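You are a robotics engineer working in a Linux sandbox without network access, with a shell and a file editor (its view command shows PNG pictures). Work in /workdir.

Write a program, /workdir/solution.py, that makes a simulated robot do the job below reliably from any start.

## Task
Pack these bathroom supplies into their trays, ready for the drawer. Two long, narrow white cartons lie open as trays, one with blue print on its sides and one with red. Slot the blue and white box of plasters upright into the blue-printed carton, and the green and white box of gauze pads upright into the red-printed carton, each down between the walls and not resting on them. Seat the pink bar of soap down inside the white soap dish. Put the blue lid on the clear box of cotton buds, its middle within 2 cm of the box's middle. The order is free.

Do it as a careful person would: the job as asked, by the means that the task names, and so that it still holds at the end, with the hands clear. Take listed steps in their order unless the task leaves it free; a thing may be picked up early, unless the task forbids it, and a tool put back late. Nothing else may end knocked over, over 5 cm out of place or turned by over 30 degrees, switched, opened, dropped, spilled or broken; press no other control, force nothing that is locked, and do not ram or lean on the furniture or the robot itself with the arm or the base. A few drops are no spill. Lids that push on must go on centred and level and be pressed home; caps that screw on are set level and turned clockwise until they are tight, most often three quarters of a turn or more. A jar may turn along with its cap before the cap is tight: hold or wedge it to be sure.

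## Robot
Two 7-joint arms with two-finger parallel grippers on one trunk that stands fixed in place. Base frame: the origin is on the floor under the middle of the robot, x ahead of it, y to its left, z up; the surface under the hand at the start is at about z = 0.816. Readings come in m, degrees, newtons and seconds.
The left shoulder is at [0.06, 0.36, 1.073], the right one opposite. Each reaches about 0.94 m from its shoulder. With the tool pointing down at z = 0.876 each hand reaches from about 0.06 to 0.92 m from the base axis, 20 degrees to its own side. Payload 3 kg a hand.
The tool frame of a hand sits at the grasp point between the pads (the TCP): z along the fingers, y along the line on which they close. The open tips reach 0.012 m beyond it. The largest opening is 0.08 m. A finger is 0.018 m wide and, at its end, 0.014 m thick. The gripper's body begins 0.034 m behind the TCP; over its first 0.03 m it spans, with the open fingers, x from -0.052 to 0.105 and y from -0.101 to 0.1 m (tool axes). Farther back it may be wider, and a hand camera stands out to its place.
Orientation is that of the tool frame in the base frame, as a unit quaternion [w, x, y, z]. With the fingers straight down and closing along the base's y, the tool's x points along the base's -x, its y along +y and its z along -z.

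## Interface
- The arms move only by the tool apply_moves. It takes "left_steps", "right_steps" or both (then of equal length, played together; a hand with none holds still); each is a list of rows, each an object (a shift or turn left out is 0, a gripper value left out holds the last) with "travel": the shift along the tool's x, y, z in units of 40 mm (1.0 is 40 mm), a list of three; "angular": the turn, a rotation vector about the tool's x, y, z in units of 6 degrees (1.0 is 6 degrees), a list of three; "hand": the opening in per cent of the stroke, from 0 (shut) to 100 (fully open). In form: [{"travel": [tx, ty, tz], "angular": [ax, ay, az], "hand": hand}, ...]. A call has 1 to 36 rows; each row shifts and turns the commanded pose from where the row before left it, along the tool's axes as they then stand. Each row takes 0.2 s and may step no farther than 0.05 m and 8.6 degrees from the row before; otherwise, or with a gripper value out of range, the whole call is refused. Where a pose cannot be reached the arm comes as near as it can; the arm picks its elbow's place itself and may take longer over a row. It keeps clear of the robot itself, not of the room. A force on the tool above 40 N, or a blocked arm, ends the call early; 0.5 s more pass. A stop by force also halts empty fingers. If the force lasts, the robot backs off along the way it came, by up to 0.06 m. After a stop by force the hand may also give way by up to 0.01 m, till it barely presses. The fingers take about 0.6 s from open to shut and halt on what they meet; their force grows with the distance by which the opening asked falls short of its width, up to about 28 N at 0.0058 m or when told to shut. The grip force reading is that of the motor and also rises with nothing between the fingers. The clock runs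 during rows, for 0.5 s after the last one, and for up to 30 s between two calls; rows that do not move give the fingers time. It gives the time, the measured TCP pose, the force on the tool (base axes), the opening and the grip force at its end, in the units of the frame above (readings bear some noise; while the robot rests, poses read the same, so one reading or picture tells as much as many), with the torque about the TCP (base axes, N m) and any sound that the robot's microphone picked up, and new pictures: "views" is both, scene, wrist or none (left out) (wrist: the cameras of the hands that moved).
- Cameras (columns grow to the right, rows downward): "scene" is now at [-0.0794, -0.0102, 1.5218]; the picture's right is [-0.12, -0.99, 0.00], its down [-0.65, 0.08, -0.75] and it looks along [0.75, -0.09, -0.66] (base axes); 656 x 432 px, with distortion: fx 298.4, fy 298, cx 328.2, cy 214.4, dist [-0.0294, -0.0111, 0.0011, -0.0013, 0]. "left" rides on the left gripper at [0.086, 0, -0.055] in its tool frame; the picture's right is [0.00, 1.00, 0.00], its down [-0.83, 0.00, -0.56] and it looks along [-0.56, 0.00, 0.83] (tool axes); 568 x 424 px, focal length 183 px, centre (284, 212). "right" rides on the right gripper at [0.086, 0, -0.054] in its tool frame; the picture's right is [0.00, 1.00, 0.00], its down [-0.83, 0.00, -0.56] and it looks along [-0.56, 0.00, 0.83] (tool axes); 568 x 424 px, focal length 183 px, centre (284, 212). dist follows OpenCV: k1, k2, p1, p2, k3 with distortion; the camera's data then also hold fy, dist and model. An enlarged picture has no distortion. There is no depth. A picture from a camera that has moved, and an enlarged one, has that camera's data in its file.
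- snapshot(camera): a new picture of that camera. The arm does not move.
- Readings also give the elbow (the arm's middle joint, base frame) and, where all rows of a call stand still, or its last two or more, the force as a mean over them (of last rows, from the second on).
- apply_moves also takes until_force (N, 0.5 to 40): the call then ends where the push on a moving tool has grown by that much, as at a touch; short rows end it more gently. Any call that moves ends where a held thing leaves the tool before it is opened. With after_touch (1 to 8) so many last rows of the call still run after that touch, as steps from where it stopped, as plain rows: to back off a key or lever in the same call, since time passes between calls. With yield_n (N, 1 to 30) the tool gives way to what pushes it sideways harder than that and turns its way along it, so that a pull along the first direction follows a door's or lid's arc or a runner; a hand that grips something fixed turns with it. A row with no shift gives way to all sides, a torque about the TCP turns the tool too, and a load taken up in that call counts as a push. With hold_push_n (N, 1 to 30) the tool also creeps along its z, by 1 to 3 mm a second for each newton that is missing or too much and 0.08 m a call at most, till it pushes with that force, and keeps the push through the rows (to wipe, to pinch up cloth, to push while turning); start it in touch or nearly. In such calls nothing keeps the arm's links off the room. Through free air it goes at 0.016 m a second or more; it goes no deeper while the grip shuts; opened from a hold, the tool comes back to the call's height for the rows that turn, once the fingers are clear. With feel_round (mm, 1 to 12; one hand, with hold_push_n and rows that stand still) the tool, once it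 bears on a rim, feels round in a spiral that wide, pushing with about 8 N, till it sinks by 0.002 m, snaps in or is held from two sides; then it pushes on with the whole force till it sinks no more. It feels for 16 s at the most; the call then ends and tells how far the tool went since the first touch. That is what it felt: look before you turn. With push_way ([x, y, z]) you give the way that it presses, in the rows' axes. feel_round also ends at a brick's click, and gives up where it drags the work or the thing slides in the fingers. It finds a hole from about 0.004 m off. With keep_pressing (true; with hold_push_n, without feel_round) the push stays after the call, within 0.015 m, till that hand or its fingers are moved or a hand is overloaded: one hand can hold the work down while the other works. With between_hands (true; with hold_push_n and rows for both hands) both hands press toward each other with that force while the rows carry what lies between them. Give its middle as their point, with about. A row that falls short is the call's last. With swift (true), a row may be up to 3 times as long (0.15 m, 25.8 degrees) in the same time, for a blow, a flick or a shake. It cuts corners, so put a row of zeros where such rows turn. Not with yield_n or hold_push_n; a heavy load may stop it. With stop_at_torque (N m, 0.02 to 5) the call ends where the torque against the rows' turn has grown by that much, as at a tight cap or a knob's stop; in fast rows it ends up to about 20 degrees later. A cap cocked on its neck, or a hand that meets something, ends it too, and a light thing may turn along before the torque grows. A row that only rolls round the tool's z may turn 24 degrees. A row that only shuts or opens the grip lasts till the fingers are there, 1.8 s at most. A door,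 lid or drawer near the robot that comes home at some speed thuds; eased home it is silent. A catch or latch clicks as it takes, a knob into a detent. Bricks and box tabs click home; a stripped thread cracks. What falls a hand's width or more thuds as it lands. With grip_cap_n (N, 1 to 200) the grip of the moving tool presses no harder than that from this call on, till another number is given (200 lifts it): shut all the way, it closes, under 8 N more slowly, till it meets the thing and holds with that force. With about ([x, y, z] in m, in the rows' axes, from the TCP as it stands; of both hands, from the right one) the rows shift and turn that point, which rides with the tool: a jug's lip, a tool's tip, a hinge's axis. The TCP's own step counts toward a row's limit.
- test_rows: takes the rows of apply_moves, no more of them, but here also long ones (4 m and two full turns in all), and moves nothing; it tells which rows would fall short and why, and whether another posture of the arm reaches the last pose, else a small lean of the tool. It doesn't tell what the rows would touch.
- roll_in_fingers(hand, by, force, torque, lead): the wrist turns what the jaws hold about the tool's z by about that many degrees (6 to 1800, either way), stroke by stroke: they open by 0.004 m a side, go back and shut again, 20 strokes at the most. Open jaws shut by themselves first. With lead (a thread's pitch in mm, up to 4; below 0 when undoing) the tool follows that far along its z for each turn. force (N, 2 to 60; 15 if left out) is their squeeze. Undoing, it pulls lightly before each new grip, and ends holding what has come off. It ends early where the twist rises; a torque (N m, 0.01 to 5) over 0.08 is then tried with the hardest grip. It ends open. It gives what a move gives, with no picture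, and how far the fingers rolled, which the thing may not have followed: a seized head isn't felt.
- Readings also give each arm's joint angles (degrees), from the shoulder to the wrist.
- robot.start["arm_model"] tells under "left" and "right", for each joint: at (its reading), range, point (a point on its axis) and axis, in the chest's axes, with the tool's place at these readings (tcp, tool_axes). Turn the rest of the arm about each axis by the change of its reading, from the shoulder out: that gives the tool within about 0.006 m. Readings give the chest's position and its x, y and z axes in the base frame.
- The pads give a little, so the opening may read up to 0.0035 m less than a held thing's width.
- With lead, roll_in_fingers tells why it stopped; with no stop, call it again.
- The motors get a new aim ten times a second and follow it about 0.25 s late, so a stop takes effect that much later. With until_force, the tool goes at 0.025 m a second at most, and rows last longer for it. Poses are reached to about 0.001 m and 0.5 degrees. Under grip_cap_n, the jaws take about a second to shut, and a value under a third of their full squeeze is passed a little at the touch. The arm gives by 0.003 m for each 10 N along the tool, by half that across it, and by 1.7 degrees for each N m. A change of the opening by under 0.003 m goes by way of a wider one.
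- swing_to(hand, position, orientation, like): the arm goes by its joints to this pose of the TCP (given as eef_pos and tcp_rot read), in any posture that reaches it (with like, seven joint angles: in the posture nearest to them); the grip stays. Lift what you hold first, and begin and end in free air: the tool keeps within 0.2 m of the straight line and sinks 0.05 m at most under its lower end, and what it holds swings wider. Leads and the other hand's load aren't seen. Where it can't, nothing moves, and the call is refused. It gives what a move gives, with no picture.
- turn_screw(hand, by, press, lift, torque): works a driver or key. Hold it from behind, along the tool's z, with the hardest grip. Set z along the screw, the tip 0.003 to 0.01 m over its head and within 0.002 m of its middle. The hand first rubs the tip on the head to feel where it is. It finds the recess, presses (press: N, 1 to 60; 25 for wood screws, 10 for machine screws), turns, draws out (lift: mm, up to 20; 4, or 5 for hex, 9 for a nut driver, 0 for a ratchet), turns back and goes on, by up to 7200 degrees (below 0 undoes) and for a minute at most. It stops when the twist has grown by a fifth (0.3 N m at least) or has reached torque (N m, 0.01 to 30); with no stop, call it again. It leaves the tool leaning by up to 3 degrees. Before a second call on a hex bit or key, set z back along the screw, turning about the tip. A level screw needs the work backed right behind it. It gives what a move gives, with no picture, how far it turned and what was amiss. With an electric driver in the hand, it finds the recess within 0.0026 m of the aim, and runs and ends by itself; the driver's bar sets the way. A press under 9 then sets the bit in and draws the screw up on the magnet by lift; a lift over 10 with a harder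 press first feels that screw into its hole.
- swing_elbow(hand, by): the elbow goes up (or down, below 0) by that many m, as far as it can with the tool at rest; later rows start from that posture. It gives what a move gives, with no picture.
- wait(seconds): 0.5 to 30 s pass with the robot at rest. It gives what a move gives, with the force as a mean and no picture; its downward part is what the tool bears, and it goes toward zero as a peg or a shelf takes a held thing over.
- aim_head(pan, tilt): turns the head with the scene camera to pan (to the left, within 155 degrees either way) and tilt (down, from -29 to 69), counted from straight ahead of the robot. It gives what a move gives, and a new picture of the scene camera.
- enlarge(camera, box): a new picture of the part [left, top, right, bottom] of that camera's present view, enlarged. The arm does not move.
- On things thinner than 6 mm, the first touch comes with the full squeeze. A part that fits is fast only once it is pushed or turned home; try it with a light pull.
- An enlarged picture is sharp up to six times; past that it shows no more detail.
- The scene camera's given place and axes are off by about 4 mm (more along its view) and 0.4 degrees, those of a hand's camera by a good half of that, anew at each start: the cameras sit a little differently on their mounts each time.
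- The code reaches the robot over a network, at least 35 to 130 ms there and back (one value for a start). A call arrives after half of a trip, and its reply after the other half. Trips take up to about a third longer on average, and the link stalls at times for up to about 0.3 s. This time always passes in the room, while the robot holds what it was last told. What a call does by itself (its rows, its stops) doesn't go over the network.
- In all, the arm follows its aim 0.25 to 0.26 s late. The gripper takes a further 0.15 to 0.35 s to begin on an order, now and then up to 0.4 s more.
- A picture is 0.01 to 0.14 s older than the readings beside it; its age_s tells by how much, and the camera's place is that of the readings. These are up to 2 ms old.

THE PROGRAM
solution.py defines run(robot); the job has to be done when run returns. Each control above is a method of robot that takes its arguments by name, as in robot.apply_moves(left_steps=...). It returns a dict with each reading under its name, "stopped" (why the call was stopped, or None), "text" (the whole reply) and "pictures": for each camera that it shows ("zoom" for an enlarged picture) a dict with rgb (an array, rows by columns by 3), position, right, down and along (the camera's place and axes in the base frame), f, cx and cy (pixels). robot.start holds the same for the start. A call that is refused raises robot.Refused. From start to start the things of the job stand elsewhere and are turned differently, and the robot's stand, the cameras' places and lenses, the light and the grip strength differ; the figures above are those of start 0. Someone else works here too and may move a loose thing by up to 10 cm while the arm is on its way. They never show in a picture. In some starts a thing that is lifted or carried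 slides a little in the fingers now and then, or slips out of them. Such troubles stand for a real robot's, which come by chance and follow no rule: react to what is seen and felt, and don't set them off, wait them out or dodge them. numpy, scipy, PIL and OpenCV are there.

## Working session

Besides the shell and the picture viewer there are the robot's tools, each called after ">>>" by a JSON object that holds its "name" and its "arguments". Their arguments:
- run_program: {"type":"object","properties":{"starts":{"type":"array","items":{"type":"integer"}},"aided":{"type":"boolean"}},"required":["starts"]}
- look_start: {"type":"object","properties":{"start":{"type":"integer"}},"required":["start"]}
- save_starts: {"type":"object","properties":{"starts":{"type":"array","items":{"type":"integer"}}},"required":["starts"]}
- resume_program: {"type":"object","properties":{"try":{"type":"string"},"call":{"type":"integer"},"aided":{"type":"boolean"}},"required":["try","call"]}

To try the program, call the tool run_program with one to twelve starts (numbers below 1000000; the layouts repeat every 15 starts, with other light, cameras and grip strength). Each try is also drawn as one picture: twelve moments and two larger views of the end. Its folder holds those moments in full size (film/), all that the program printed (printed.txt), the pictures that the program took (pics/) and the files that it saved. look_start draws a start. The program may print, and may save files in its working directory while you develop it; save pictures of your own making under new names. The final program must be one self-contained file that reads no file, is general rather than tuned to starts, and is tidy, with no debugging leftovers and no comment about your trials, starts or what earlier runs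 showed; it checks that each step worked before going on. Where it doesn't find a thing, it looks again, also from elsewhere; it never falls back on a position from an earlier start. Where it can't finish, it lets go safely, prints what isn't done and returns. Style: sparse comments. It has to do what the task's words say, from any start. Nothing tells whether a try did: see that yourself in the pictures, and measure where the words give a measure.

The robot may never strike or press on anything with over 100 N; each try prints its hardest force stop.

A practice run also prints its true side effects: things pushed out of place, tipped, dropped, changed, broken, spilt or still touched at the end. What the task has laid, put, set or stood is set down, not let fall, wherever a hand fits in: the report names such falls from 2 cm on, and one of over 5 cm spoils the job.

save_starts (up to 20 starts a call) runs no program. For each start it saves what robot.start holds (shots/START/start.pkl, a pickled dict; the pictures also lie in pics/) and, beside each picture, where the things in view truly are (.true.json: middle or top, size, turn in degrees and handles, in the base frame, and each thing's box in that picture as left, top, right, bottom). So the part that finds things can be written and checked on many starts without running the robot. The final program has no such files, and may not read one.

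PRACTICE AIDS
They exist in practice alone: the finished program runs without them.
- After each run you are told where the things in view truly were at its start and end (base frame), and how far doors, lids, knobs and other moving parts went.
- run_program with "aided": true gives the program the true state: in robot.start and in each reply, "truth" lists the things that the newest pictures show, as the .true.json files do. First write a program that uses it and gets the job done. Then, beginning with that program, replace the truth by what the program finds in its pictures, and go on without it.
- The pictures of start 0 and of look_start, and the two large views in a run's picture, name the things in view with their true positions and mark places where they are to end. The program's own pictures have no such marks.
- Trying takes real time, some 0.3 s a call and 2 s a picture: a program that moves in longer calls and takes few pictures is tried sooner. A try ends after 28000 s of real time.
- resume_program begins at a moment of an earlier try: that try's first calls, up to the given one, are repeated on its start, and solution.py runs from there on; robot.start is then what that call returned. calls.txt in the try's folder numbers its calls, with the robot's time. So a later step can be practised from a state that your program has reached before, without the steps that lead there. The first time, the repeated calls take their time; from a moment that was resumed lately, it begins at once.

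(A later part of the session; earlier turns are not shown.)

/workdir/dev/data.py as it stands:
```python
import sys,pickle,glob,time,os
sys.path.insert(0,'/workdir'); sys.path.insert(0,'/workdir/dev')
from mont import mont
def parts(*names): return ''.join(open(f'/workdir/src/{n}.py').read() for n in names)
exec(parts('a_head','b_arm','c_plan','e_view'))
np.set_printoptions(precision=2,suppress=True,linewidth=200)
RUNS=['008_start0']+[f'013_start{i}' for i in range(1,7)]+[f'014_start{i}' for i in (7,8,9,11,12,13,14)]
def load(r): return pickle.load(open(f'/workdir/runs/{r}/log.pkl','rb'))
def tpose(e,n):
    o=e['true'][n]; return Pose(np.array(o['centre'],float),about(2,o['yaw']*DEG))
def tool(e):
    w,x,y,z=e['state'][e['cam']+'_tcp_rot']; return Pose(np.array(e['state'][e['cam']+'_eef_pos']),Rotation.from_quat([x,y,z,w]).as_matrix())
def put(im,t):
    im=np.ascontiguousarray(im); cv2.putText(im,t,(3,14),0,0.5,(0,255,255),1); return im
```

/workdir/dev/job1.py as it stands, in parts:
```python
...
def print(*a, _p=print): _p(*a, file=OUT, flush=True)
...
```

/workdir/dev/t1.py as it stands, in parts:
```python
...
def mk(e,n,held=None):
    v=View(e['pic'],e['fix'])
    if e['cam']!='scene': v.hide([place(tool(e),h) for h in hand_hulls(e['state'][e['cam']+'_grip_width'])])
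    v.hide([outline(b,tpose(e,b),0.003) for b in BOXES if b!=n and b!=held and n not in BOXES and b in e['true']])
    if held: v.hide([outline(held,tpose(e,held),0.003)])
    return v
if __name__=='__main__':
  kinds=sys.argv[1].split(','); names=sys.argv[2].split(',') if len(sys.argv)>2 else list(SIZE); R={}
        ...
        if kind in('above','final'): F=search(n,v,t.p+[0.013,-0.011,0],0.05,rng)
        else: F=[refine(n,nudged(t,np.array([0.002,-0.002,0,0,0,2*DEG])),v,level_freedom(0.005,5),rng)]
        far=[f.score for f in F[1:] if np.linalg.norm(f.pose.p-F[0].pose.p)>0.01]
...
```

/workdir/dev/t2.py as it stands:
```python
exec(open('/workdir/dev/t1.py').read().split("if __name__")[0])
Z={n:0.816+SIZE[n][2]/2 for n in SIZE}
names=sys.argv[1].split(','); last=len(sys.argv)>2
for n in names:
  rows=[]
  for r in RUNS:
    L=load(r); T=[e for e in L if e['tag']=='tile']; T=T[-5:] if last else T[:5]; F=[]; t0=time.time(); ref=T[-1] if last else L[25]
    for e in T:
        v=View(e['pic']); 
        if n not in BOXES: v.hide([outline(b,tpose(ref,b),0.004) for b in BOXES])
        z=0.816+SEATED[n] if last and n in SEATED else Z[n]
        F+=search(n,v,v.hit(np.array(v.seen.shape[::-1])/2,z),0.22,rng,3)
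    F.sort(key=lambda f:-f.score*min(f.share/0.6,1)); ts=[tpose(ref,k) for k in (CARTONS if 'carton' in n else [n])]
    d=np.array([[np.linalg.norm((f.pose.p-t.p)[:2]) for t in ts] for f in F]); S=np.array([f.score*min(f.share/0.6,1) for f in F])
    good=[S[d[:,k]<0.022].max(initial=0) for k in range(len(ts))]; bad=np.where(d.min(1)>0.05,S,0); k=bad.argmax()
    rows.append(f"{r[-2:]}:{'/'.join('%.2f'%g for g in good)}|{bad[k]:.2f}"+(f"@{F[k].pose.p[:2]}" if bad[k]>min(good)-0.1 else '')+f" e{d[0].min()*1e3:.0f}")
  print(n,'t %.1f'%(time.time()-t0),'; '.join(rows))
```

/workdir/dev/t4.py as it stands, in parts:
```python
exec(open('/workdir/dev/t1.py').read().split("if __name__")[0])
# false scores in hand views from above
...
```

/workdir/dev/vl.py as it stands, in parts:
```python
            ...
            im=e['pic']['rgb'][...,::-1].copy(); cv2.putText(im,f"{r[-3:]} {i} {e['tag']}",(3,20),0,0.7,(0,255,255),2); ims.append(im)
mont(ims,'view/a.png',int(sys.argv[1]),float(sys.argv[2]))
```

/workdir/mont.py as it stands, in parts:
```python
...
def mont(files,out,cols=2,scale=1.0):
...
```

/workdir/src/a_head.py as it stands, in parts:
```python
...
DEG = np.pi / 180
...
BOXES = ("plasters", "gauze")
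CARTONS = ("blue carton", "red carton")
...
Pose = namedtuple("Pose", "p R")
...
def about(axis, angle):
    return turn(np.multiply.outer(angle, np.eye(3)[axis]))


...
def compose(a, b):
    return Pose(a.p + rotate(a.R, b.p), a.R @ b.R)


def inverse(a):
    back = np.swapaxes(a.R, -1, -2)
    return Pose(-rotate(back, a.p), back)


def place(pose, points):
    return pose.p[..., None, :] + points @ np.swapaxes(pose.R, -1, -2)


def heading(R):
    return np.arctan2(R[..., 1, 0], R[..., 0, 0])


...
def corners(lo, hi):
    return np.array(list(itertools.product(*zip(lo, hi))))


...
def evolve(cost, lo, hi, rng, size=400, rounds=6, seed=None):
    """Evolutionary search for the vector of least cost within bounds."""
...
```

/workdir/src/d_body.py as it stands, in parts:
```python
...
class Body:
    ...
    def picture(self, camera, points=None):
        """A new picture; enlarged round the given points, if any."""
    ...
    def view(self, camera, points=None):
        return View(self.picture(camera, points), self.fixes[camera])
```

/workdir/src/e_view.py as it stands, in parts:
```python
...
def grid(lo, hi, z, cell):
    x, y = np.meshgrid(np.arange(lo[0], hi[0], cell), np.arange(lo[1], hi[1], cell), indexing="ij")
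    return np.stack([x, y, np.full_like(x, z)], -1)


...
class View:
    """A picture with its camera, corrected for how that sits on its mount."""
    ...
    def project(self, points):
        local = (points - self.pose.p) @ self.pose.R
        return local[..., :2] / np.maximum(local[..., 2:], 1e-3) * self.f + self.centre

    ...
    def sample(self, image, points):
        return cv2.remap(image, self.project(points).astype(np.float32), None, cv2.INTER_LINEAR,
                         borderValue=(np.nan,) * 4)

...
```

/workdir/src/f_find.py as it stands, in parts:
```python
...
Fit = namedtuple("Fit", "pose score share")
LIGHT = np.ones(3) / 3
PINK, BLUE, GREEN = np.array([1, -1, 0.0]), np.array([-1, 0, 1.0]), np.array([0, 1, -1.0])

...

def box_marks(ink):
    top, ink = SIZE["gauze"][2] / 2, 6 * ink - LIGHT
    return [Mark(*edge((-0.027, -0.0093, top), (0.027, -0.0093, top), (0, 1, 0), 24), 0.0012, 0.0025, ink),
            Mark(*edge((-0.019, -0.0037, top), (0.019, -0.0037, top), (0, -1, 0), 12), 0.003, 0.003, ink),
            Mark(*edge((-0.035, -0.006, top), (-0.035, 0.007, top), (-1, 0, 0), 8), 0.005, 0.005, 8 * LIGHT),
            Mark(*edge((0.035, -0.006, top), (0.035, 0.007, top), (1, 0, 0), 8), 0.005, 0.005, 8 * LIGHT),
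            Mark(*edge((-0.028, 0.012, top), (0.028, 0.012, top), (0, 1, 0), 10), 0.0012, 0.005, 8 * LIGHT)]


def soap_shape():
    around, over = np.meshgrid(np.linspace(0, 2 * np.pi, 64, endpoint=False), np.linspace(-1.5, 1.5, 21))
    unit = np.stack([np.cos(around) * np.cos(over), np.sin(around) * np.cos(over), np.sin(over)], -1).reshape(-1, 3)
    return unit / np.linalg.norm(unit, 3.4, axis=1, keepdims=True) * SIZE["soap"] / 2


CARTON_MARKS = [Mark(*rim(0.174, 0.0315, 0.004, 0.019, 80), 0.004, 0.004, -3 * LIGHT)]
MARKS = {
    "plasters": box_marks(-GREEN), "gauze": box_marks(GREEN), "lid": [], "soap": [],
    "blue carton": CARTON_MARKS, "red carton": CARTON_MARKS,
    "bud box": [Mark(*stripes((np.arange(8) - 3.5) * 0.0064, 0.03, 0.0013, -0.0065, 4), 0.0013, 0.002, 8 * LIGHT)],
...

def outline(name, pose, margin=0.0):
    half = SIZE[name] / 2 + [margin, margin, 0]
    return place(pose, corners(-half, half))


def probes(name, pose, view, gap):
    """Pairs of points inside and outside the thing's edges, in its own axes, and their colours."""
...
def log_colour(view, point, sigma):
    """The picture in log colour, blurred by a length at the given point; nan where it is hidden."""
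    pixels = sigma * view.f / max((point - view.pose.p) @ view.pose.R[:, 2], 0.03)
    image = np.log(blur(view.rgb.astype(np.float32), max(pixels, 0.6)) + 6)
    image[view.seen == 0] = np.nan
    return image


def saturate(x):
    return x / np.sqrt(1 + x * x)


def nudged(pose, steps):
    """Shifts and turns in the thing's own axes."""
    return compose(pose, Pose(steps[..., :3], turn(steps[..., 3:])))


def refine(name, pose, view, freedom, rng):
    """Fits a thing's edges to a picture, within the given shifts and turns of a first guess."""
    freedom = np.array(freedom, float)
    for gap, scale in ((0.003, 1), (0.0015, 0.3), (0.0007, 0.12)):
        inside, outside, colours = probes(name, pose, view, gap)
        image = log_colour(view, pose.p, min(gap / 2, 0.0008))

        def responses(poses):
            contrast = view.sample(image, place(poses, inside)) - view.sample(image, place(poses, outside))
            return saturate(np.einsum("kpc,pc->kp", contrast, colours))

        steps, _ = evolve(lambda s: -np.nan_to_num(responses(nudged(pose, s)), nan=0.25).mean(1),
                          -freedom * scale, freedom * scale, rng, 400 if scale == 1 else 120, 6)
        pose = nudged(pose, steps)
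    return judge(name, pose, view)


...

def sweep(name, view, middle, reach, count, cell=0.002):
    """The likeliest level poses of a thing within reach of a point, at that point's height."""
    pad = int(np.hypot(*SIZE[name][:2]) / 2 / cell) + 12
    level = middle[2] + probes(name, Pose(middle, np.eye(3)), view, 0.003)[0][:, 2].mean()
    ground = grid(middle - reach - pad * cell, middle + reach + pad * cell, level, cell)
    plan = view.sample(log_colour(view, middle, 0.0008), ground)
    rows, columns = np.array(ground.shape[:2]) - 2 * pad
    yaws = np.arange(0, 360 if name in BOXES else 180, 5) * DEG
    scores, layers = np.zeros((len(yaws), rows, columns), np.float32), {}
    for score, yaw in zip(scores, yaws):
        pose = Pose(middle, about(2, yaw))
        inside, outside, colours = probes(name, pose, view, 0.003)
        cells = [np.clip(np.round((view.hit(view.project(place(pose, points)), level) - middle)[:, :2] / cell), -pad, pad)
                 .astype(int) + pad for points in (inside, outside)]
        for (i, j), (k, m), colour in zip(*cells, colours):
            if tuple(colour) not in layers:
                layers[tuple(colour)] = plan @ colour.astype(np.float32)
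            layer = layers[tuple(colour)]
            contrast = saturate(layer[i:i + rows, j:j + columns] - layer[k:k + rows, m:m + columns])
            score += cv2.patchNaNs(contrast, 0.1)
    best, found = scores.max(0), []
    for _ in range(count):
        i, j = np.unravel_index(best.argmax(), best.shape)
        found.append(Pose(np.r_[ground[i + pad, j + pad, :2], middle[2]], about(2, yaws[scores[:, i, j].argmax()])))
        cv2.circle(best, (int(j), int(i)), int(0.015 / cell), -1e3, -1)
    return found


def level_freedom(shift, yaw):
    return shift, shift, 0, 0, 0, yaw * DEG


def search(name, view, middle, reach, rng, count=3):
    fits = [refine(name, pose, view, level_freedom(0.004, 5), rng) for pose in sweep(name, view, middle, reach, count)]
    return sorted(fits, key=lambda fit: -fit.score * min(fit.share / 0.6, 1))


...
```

```bash
cd /workdir && cat > dev/t5.py <<'E'
exec(open('/workdir/dev/t1.py').read().split("if __name__")[0])
ims=[]
for r in RUNS[1:14:3]:
    L=load(r)
    for n in CARTONS:
        e=[e for e in L if e['tag']=='above '+n][0]; v=mk(e,n); t=tpose(e,n)
        g=grid((-0.11,-0.04),(0.11,0.04),0.019,0.00033).transpose(1,0,2)
        im=np.nan_to_num(v.sample(v.rgb.astype(np.float32),place(t,g))); im=(im/np.percentile(im,99)*255).clip(0,255).astype(np.uint8)[...,::-1].copy()
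        for p in rim(0.174,0.0315,0.004,0.019,80)[0]: cv2.circle(im,tuple(int(x) for x in (p[:2]+[0.11,0.04])/0.00033),1,(0,0,255),-1)
        for p in rim(0.185,0.042,0.002,0.019,80)[0]: cv2.circle(im,tuple(int(x) for x in (p[:2]+[0.11,0.04])/0.00033),1,(0,255,0),-1)
        ims.append(put(im,f"{r[-2:]} {n} yaw {heading(t.R)/DEG:.0f} eye {compose(inverse(t),v.pose).p}"))
mont(ims,'view/a.png',2,1.0)
E
python3 dev/t5.py
```

```text
(no output)
```

View /workdir/view/a.png

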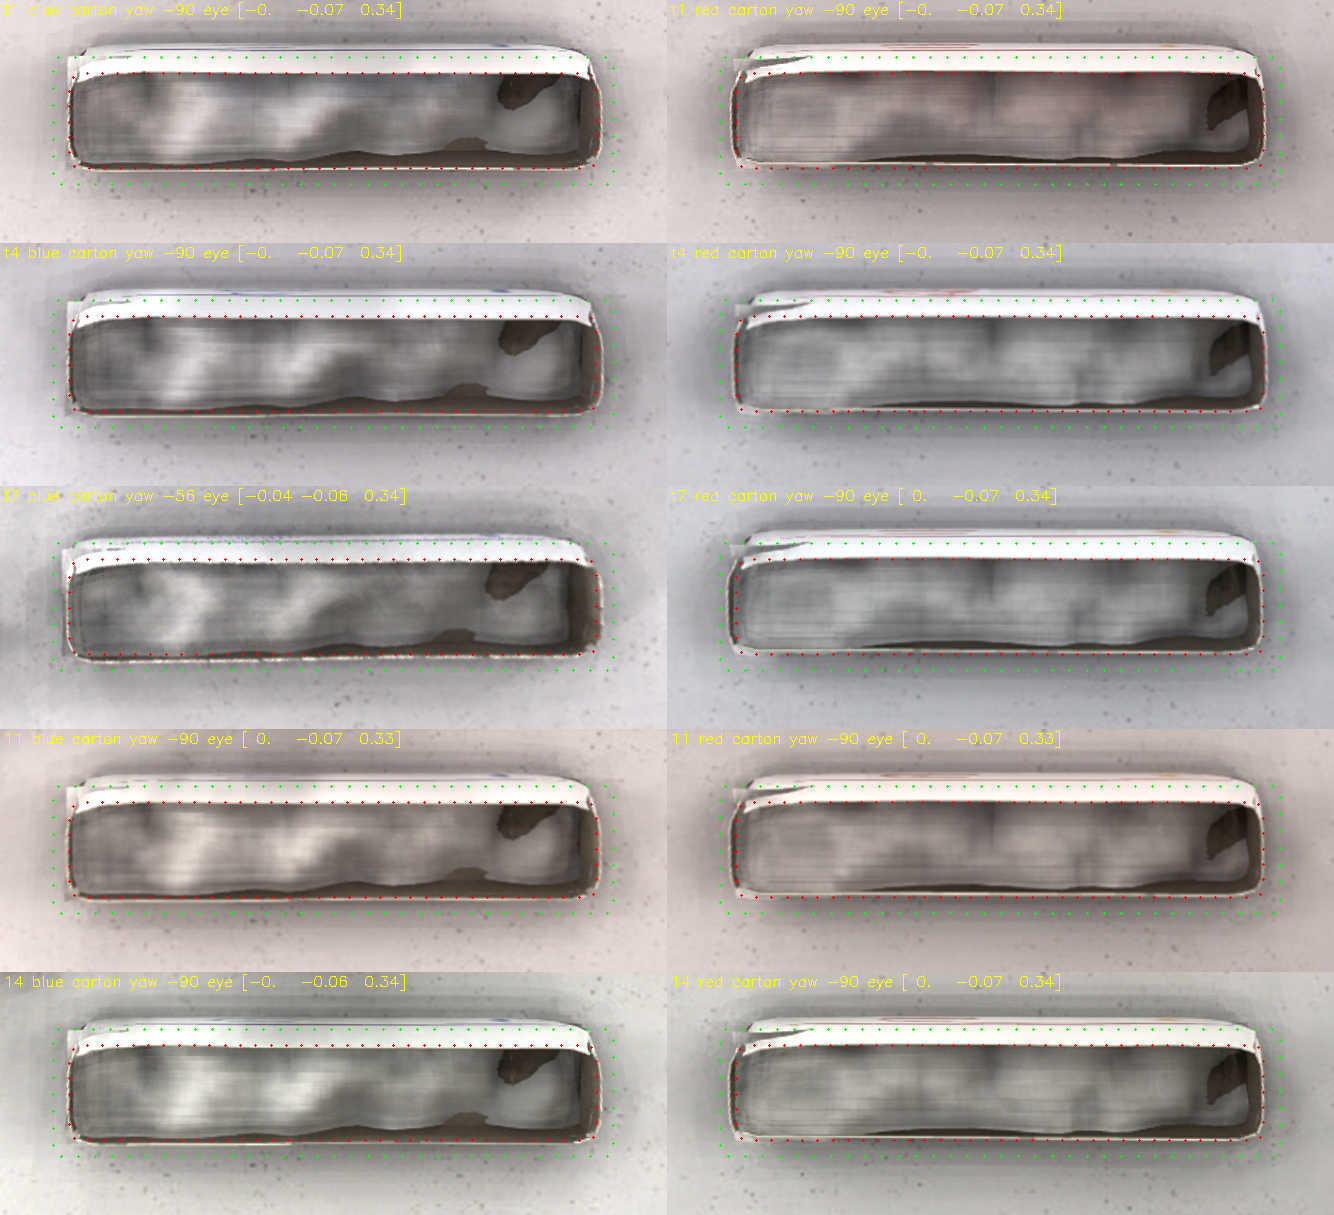

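```bash
cd /workdir && cat > dev/t6.py <<'E'
exec(open('/workdir/dev/t1.py').read().split("if __name__")[0])
ims=[]
for r in RUNS:
    L=load(r)
    for e in L:
        kind,_,n=e['tag'].partition(' ')
        if n not in BOXES or kind not in sys.argv[1].split(','): continue
        v=mk(e,n); t=tpose(e,n); f=refine(n,t,v,level_freedom(0.003,3),rng)
        g=grid((-0.045,-0.02),(0.045,0.02),0.0525,0.00028).transpose(1,0,2)
        im=np.nan_to_num(v.sample(v.rgb.astype(np.float32),place(t,g))); im=(im/np.percentile(im,99)*255).clip(0,255).astype(np.uint8)[...,::-1].copy()
        for m in MARKS[n]:
            for p in m.points: cv2.circle(im,tuple(int(x) for x in (p[:2]+[0.045,0.02])/0.00028),1,(0,0,255),-1)
        ims.append((n,f.score,put(im,f"{r[-2:]} {kind} {f.score:.2f} eye {compose(inverse(t),v.pose).p}")))
out=[]
for n in BOXES:
    a=sorted([i for i in ims if i[0]==n],key=lambda a:a[1]); out+=[i[2] for i in a[:12]+a[-4:]]
mont(out,'view/a.png',4,1.0)
E
python3 dev/t6.py above,hover,after
```

```text
(no output)
```

View /workdir/view/a.png

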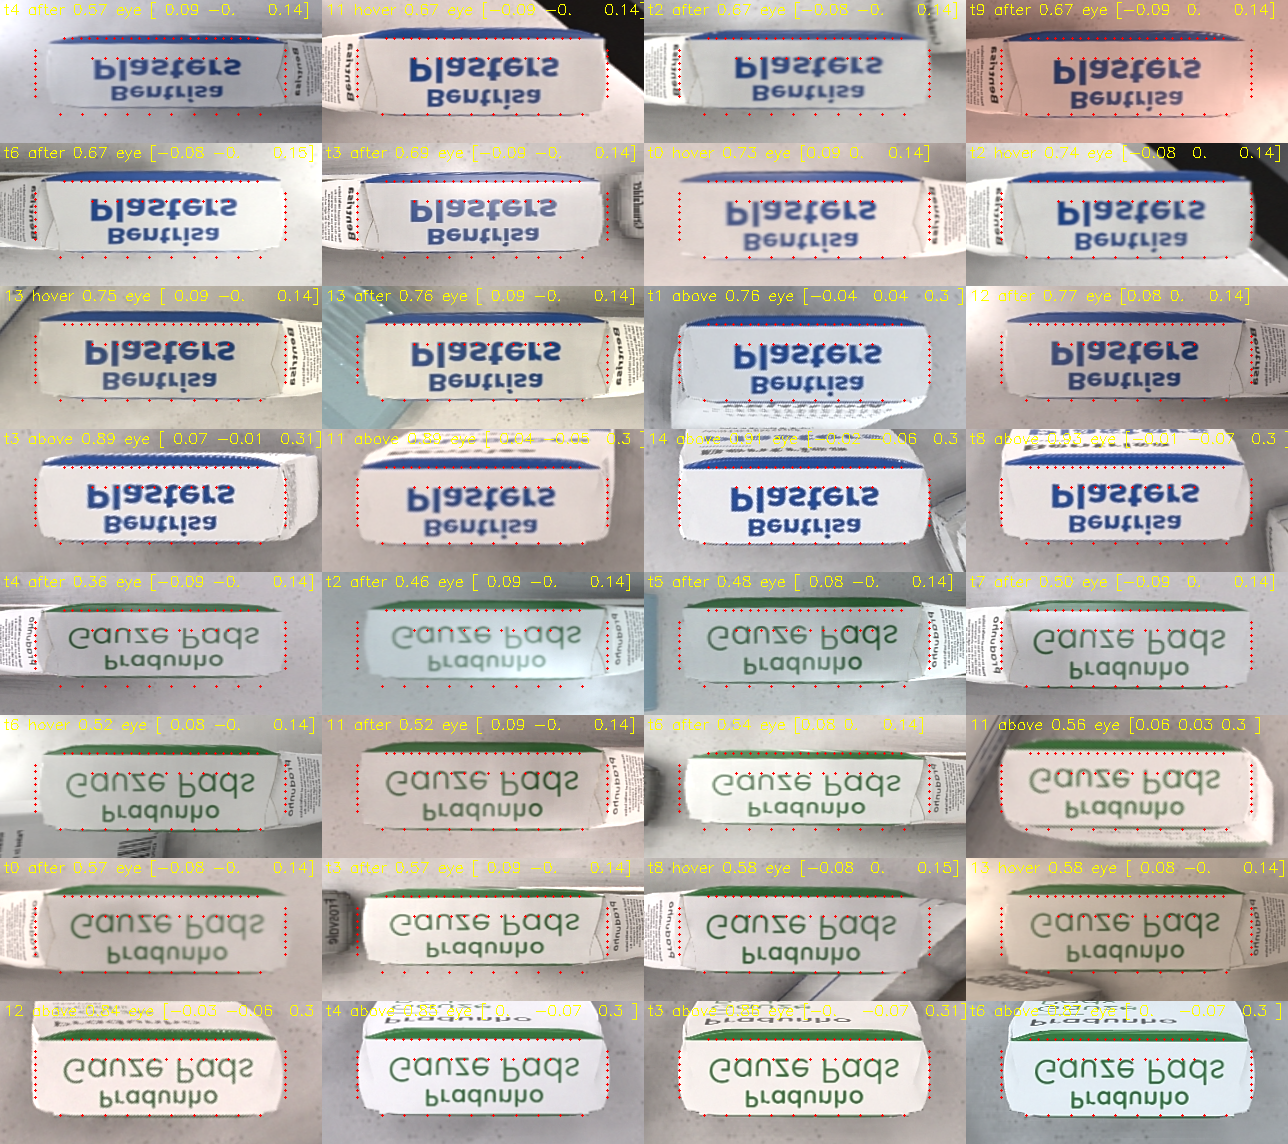

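```bash
cd /workdir && cat > dev/t7.py <<'E'
exec(open('/workdir/dev/t1.py').read().split("if __name__")[0])
# best rectified view of each face
F={'front -y':(np.array([[1,0,0],[0,0,-1.]]),np.array([0,-0.013,0]),(0.036,0.0525)),'back +y':(np.array([[-1,0,0],[0,0,-1.]]),np.array([0,0.013,0]),(0.036,0.0525)),
   '+x':(np.array([[0,1,0],[0,0,-1.]]),np.array([0.036,0,0]),(0.013,0.0525)),'-x':(np.array([[0,-1,0],[0,0,-1.]]),np.array([-0.036,0,0]),(0.013,0.0525))}
C={}
for r in RUNS:
    L=load(r); ref=L[25]
    for i,e in enumerate(L[:26]):
        v=View(e['pic'],e['fix'])
        for n in BOXES:
            t=tpose(ref,n)
            for k,(A,c,h) in F.items():
                eye=compose(inverse(t),v.pose).p-c; nrm=c/np.linalg.norm(c); cos=eye@nrm/np.linalg.norm(eye)
                P=place(t,c+corners(-np.array(h),h)@A); px=v.project(P)
                if cos>0.25 and (px>0).all() and (px<v.seen.shape[::-1]).all():
                    g=grid(-np.array(h)-0.005,np.array(h)+0.005,0,0.00025).transpose(1,0,2)[...,:2]@A+c
                    im=np.nan_to_num(v.sample(v.rgb.astype(np.float32),place(t,g))); im=(im/np.percentile(im,99)*255).clip(0,255).astype(np.uint8)[...,::-1].copy()
                    C.setdefault((n,k),[]).append((cos*v.f/np.linalg.norm(eye),put(im,f'{r[-2:]} {i} {k}')))
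rows=[]
for n in BOXES:
    rows.append(np.hstack([sorted(C[n,k],key=lambda a:-a[0])[j][1] for k in F for j in ((0,2) if 'y' in k else (0,))]))
cv2.imwrite('view/a.png',np.vstack(rows))
E
python3 dev/t7.py
```

```text
(no output)
```

View /workdir/view/a.png

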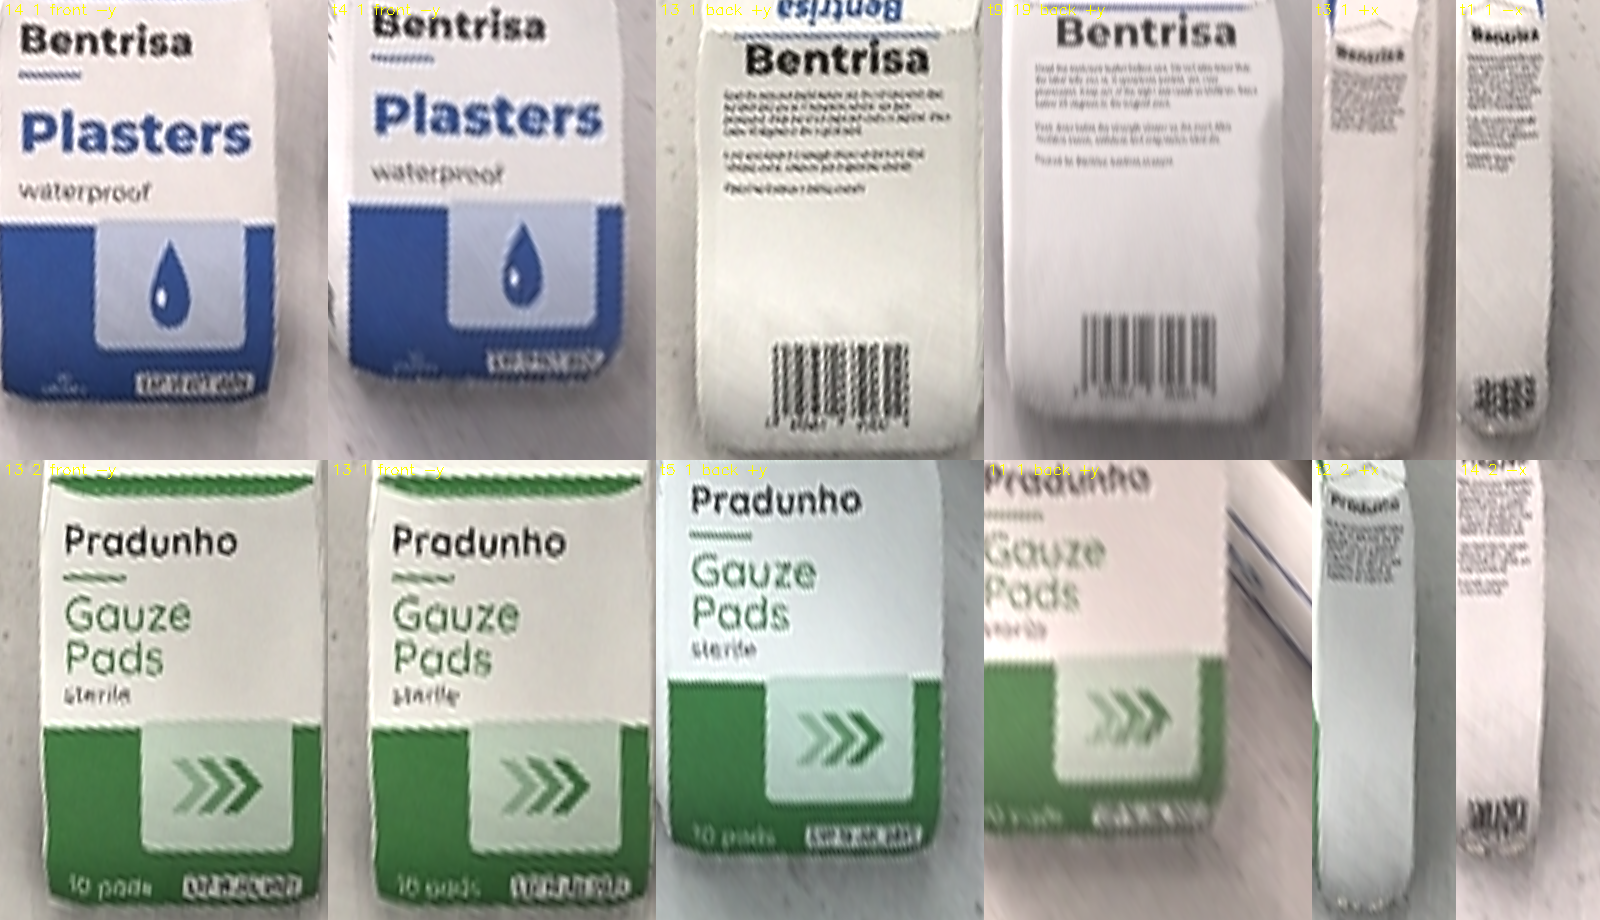

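```bash
cd /workdir && cat > dev/t8.py <<'E'
exec(open('/workdir/dev/t1.py').read().split("if __name__")[0])
F={'top':(np.array([[1,0,0],[0,1,0.]]),np.array([0,0,0.0525]),(0.036,0.013),('above',)),
   'top2':(np.array([[1,0,0],[0,1,0.]]),np.array([0,0,0.0525]),(0.036,0.013),('hover',)),
   '+x':(np.array([[0,0,1],[0,1,0.]]),np.array([0.035,0,0]),(0.0525,0.013),('gripped',)),'-x':(np.array([[0,0,1],[0,1,0.]]),np.array([-0.035,0,0]),(0.0525,0.013),('gripped',)),
   '+xh':(np.array([[0,0,1],[0,1,0.]]),np.array([0.035,0,0]),(0.0525,0.013),('hover',)),'-xh':(np.array([[0,0,1],[0,1,0.]]),np.array([-0.035,0,0]),(0.0525,0.013),('hover',))}
C={}
for r in RUNS:
    for e in load(r):
        kind,_,n=e['tag'].partition(' ')
        if n not in BOXES: continue
        v=View(e['pic'],e['fix']); t=tpose(e,n)
        for k,(A,c,h,kinds) in F.items():
            eye=compose(inverse(t),v.pose).p-c
            if kind in kinds and eye@c>0:
                g=grid((-0.056,-0.016),(0.056,0.016),0,0.00015).transpose(1,0,2)[...,:2]@A+c
                im=np.nan_to_num(v.sample(v.rgb.astype(np.float32),place(t,g)),nan=100); im/=np.percentile(im[40:-40,150:-150],85,axis=(0,1))
                C.setdefault((k,n),[]).append(im)
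ims=[]
for k in F:
  for n in BOXES:
    m=np.mean(C[k,n],0); im=(m*220).clip(0,255).astype(np.uint8)[...,::-1].copy()
    for x in range(-50,51,10): 
        X=int((x+56)/0.15); cv2.line(im,(X,0),(X,8),(0,0,255),1); cv2.line(im,(X,205),(X,213),(0,0,255),1); cv2.putText(im,str(x),(X+2,210),0,0.35,(0,0,255),1)
    for y in range(-10,11,5): Y=int((y+16)/0.15); cv2.line(im,(0,Y),(12,Y),(0,0,255),1); cv2.putText(im,str(y),(14,Y+3),0,0.35,(0,0,255),1)
    ims.append(put(im,f'{n} {k} {len(C[k,n])}'))
mont(ims,'view/a.png',2,1); pickle.dump(C,open('/tmp/faces.pkl','wb'))
E
python3 dev/t8.py
```

```text
(no output)
```

View /workdir/view/a.png

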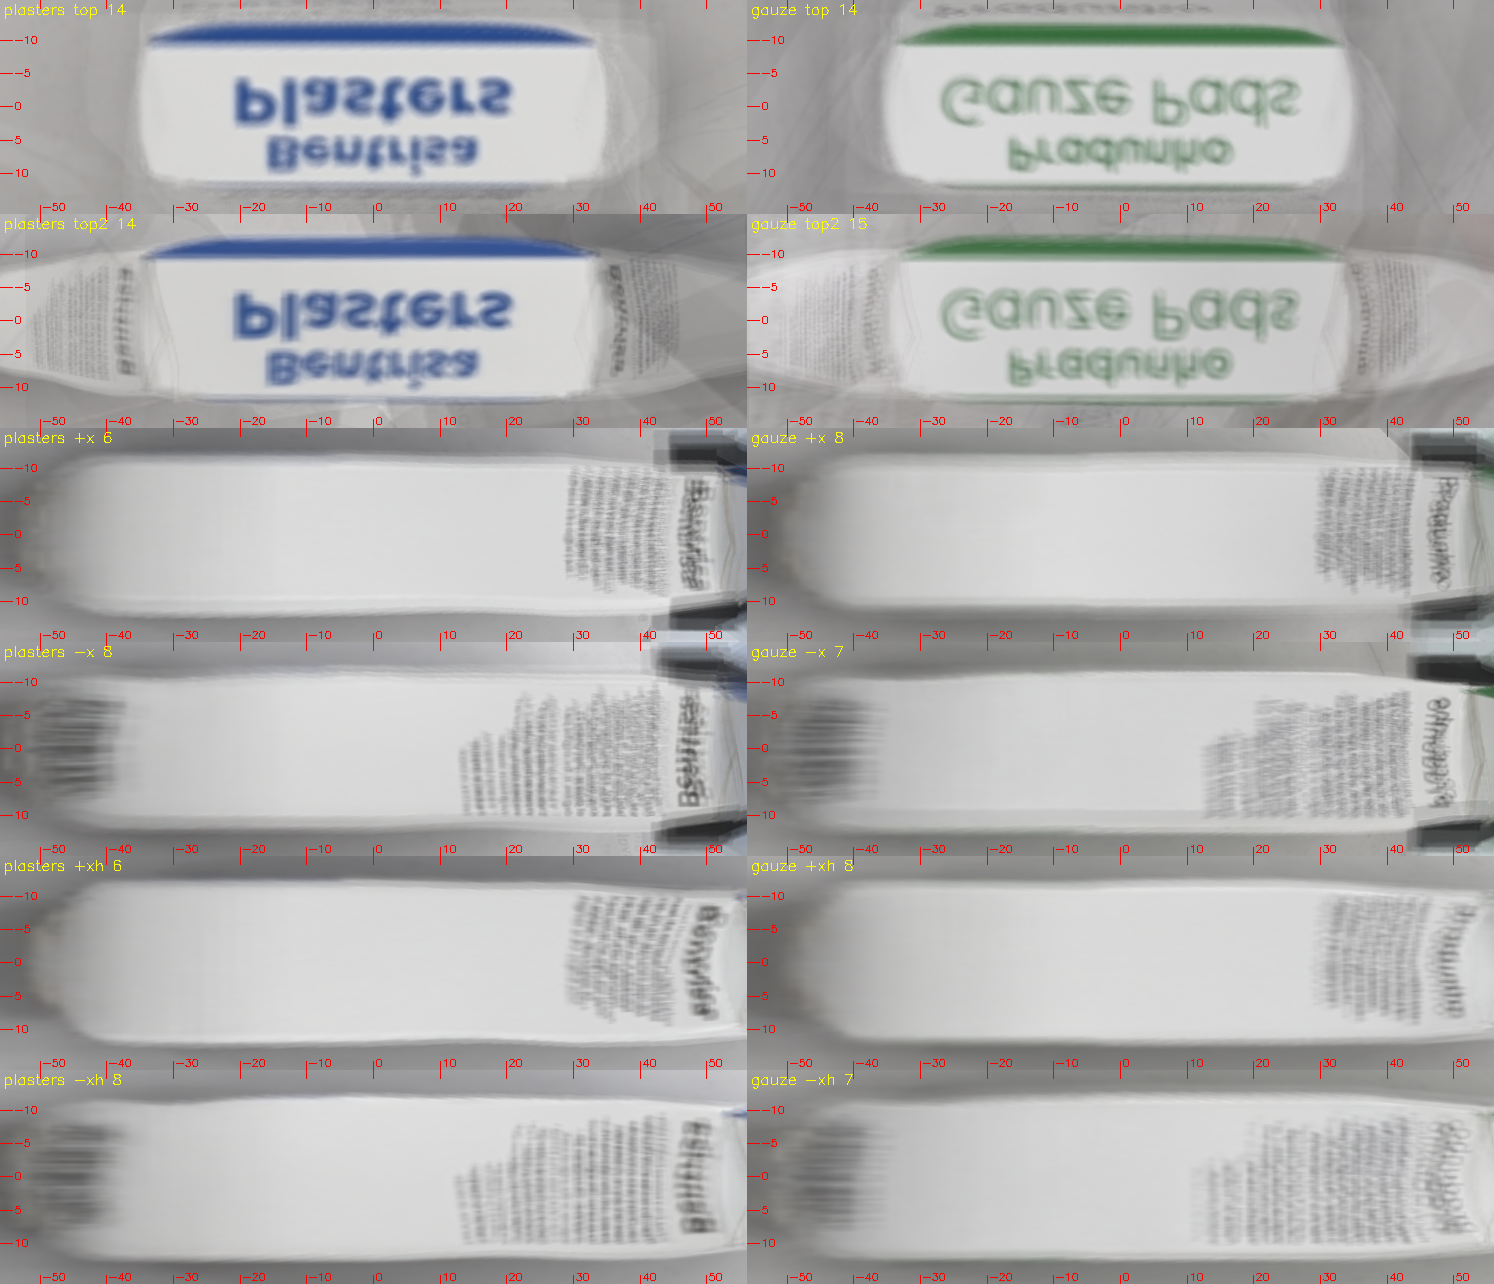

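```bash
cd /workdir && cp src/f_find.py dev/f_find_v1.py && python3 - <<'E'
s=open('src/f_find.py').read()
a=s.index('def box_marks'); b=s.index('def soap_shape')
s=s[:a]+s[b:]
s=s.replace('''    "plasters": box_marks(-GREEN), "gauze": box_marks(GREEN), "lid": [], "soap": [],
    "blue carton": CARTON_MARKS, "red carton": CARTON_MARKS,''','''    "lid": [], "soap": [], "blue carton": CARTON_MARKS, "red carton": CARTON_MARKS,''')
s=s.replace('PINK, BLUE, GREEN = np.array([1, -1, 0.0]), np.array([-1, 0, 1.0]), np.array([0, 1, -1.0])','PINK, BLUE = np.array([1, -1, 0.0]), np.array([-1, 0, 1.0])')
s=s.replace('''

def outline(name''','''
# A box is known by its print. Per face: its middle, its two axes and half sizes, and per box
# the printed bars along those axes with their darkness. Lengths are in mm.
Face = namedtuple("Face", "middle axes half")
FACES = {"top": Face((0, 0, 52.5), [0, 1], (31, 11)), "front": Face((0, -13, 0), [0, 2], (32, 48)),
         "back": Face((0, 13, 0), [0, 2], (32, 48)), "head": Face((35, 0, 0), [2, 1], (47, 9)),
         "tail": Face((-35, 0, 0), [2, 1], (47, 9))}
SIDE_PRINT = {"head": [(29.5, 44, -10, 8, 0.25), (46, 50.5, -8.5, 8.5, 0.4), (-60, -38, -15, 15, 0.2)],
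              "tail": [(20.5, 43, -8, 10, 0.22), (12.5, 20, -2, 10, 0.18), (45.5, 49.5, -8.5, 8.5, 0.4),
                       (-60, -39, -7.5, 7.5, 0.7)]}
PRINT = {"plasters": {"top": [(-32, 32, -14, -9.4, 1.7), (-21, 20.5, -4, 2.3, 0.8), (-16, 15.5, 4.7, 9.2, 0.65)],
                      **SIDE_PRINT},
         "gauze": {"top": [(-32, 32, -14, -9.4, 1.7), (-27, 1.5, -3.7, 2.2, 0.4), (4.7, 26.5, -3.7, 2.2, 0.4),
                           (-17, 16.7, 4.8, 9.2, 0.45)], **SIDE_PRINT}}
# The mix of log colours in which a box's own ink is dark and the other's is not.
INK = {"plasters": np.float32([0, -2, 1]), "gauze": np.float32([0, 1, -2])}


def outline(name''')
a=s.index('def refine(')
b=s.index('def sweep(')
s=s[:a]+'''def edge_rater(name, pose, view, gap):
    inside, outside, colours = probes(name, pose, view, gap)
    image = log_colour(view, pose.p, min(gap / 2, 0.0008))

    def rate(poses):
        contrast = view.sample(image, place(poses, inside)) - view.sample(image, place(poses, outside))
        response = saturate(np.einsum("kpc,pc->kp", contrast, colours))
        seen = np.isfinite(response).sum(1)
        return np.nansum(response, 1) / np.maximum(seen, 8), seen / len(colours)

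    return rate


def face_print(name, side, cell, soft):
    """A grid of points on a face of a box, and how dark the print makes each."""
    face = FACES[side]
    spots = grid(np.negative(face.half), np.add(face.half, 0.01), 0, 1000 * cell)[..., :2]
    bars = np.array(PRINT[name][side])
    rise, fall = (np.tanh((spots[..., None, :] - bars[:, ends]) / (1000 * soft)) for ends in ([0, 2], [1, 3]))
    return (face.middle + spots @ np.eye(3)[face.axes]) / 1000, np.prod((rise - fall) / 2, -1) @ bars[:, 4]


def print_rater(name, pose, view, gap):
    """Rates poses of a box by how well the print on its visible faces agrees with the picture."""
    eye, soft, faces = compose(inverse(pose), view.pose).p, 0.0004 + gap / 2, []
    for side in PRINT[name]:
        middle = np.array(FACES[side].middle) / 1000
        facing = (eye - middle) @ middle / np.linalg.norm(eye - middle) / np.linalg.norm(middle)
        if facing > 0.3:
            points, ink = face_print(name, side, np.sqrt(np.prod(FACES[side].half)) / 10000, 1.3 * soft)
            image = log_colour(view, place(pose, middle[None])[0], soft * np.sqrt(facing)) @ INK[name]
            faces.append((points.reshape(-1, 3), ink.ravel().astype(np.float32), image, facing))

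    def rate(poses):
        both, theirs, ours, seen, whole = np.zeros((5, len(poses.p)))
        for points, ink, image, facing in faces:
            dark = view.sample(image, place(poses, points))
            valid = np.isfinite(dark)
            count = np.maximum(valid.sum(1, keepdims=True), 1)
            a, b = (valid * (x - x.sum(1, keepdims=True) / count) for x in (np.where(valid, dark, 0), valid * ink))
            weight = facing / len(ink)
            both, theirs, ours = (t + weight * np.sum(x * y, 1) for t, x, y in ((both, a, b), (theirs, a, a), (ours, b, b)))
            seen, whole = seen + weight * count[:, 0], whole + facing
        return both / np.sqrt((theirs + 0.1 * ours) * ours + 1e-9), seen / (whole + 1e-9)

    return rate


def refine(name, pose, views, freedom, rng):
    """Fits a thing to pictures, within the given shifts and turns of a first guess."""
    rater, freedom = print_rater if name in BOXES else edge_rater, np.array(freedom, float)

    def rate(rates, poses):
        scores, shares = np.swapaxes([rate(poses) for rate in rates], 0, 1)
        return (scores * shares).sum(0) / (shares.sum(0) + 1e-9), shares.mean(0)

    for gap, scale in ((0.003, 1), (0.0015, 0.3), (0.0007, 0.12)):
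        rates = [rater(name, pose, view, gap) for view in views]

        def cost(steps):
            score, share = rate(rates, nudged(pose, steps))
            return (0.3 - score) * share

        steps, _ = evolve(cost, -freedom * scale, freedom * scale, rng, 300 if scale == 1 else 100, 6)
        pose = nudged(pose, steps)
    score, share = rate([rater(name, pose, view, 0.0018) for view in views], nudged(pose, np.zeros((1, 6))))
    return Fit(pose, score[0], share[0])


def sweep_print(name, view, middle, reach, count, cell=0.0015):
    """The likeliest poses of a standing box within reach of a point."""
    points, ink = face_print(name, "top", cell, 0.0016)
    span = reach + np.abs(points[..., :2]).max()
    ground = grid(middle - span, middle + span, middle[2] + points[0, 0, 2], cell)
    plan = view.sample(log_colour(view, middle, 0.0012) @ INK[name], ground)
    plan = cv2.patchNaNs(plan - np.median(np.r_[plan[np.isfinite(plan)], 0]).astype(np.float32), 0)
    grain = np.random.default_rng(0).normal(0, 0.1, plan.shape).astype(np.float32)
    centre, peaks = (len(plan) - 1) / 2, []
    for yaw in np.arange(0, 360, 6):
        turned = cv2.warpAffine(plan, cv2.getRotationMatrix2D((centre, centre), -float(yaw), 1), plan.shape)
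        score = cv2.matchTemplate(turned + grain, ink.astype(np.float32), cv2.TM_CCOEFF_NORMED)
        at = np.array(np.unravel_index(score.argmax(), score.shape))
        R = about(2, yaw * DEG)
        peaks.append((score.max(), Pose(middle + R[:, :2] @ ((at - centre) * cell - points[0, 0, :2]), R)))
    found = []
    for _, pose in sorted(peaks, key=lambda peak: -peak[0]):
        if all(np.linalg.norm(pose.p - other.p) > 0.015 for other in found):
            found.append(pose)
    return found[:count]


'''+s[b:]
s=s.replace('np.arange(0, 360 if name in BOXES else 180, 5)','np.arange(0, 180, 5)')
s=s.replace('''    fits = [refine(name, pose, view, level_freedom(0.004, 5), rng) for pose in sweep(name, view, middle, reach, count)]''','''    guesses = (sweep_print if name in BOXES else sweep)(name, view, middle, reach, count)
    fits = [refine(name, pose, [view], level_freedom(0.004, 5), rng) for pose in guesses]''')
open('src/f_find.py','w').write(s)
t=open('dev/t1.py').read().replace('2*DEG])),v,','2*DEG])),[v],'); open('dev/t1.py','w').write(t)
E
timeout 570 python3 dev/t1.py above,hover,after,final plasters,gauze; timeout 400 python3 dev/t2.py plasters,gauze
```

```text
plasters t 1.7 t0:0.82|0.66 e11; t1:0.85|0.69 e6; t2:0.87|0.69 e6; t3:0.86|0.69 e7; t4:0.89|0.67 e8; t5:0.86|0.69 e4; t6:0.87|0.66 e10; t7:0.77|0.67 e5; t8:0.87|0.67 e9; t9:0.82|0.67 e11; 11:0.86|0.69 e8; 12:0.86|0.67 e8; 13:0.78|0.70@[0.56 0.07] e7; 14:0.88|0.69 e8
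gauze t 1.8 t0:0.90|0.86@[ 0.52 -0.11] e11; t1:0.87|0.87@[ 0.56 -0.19] e6; t2:0.86|0.86@[ 0.51 -0.2 ] e249; t3:0.86|0.86@[ 0.56 -0.16] e265; t4:0.00|0.86@[ 0.53 -0.11] e274; t5:0.00|0.87@[0.44 0.06] e94; t6:0.89|0.86@[ 0.53 -0.09] e11; t7:0.89|0.87@[ 0.56 -0.08] e5; t8:0.89|0.86@[ 0.52 -0.11] e8; t9:0.87|0.86@[ 0.53 -0.07] e9; 11:0.85|0.87@[ 0.52 -0.15] e255; 12:0.88|0.86@[ 0.47 -0.2 ] e8; 13:0.89|0.86@[ 0.51 -0.18] e6; 14:0.90|0.87@[ 0.57 -0.19] e7Traceback (most recent call last):
  File "/workdir/dev/t1.py", line 19, in <module>
    if kind in('above','final'): F=search(n,v,t.p+[0.013,-0.011,0],0.05,rng)
                                   ~~~~~~^^^^^^^^^^^^^^^^^^^^^^^^^^^^^^^^^^^
  File "<string>", line 233, in search
  File "<string>", line 189, in sweep_print
ValueError: operands could not be broadcast together with shapes (108,109) (109,108) 
```

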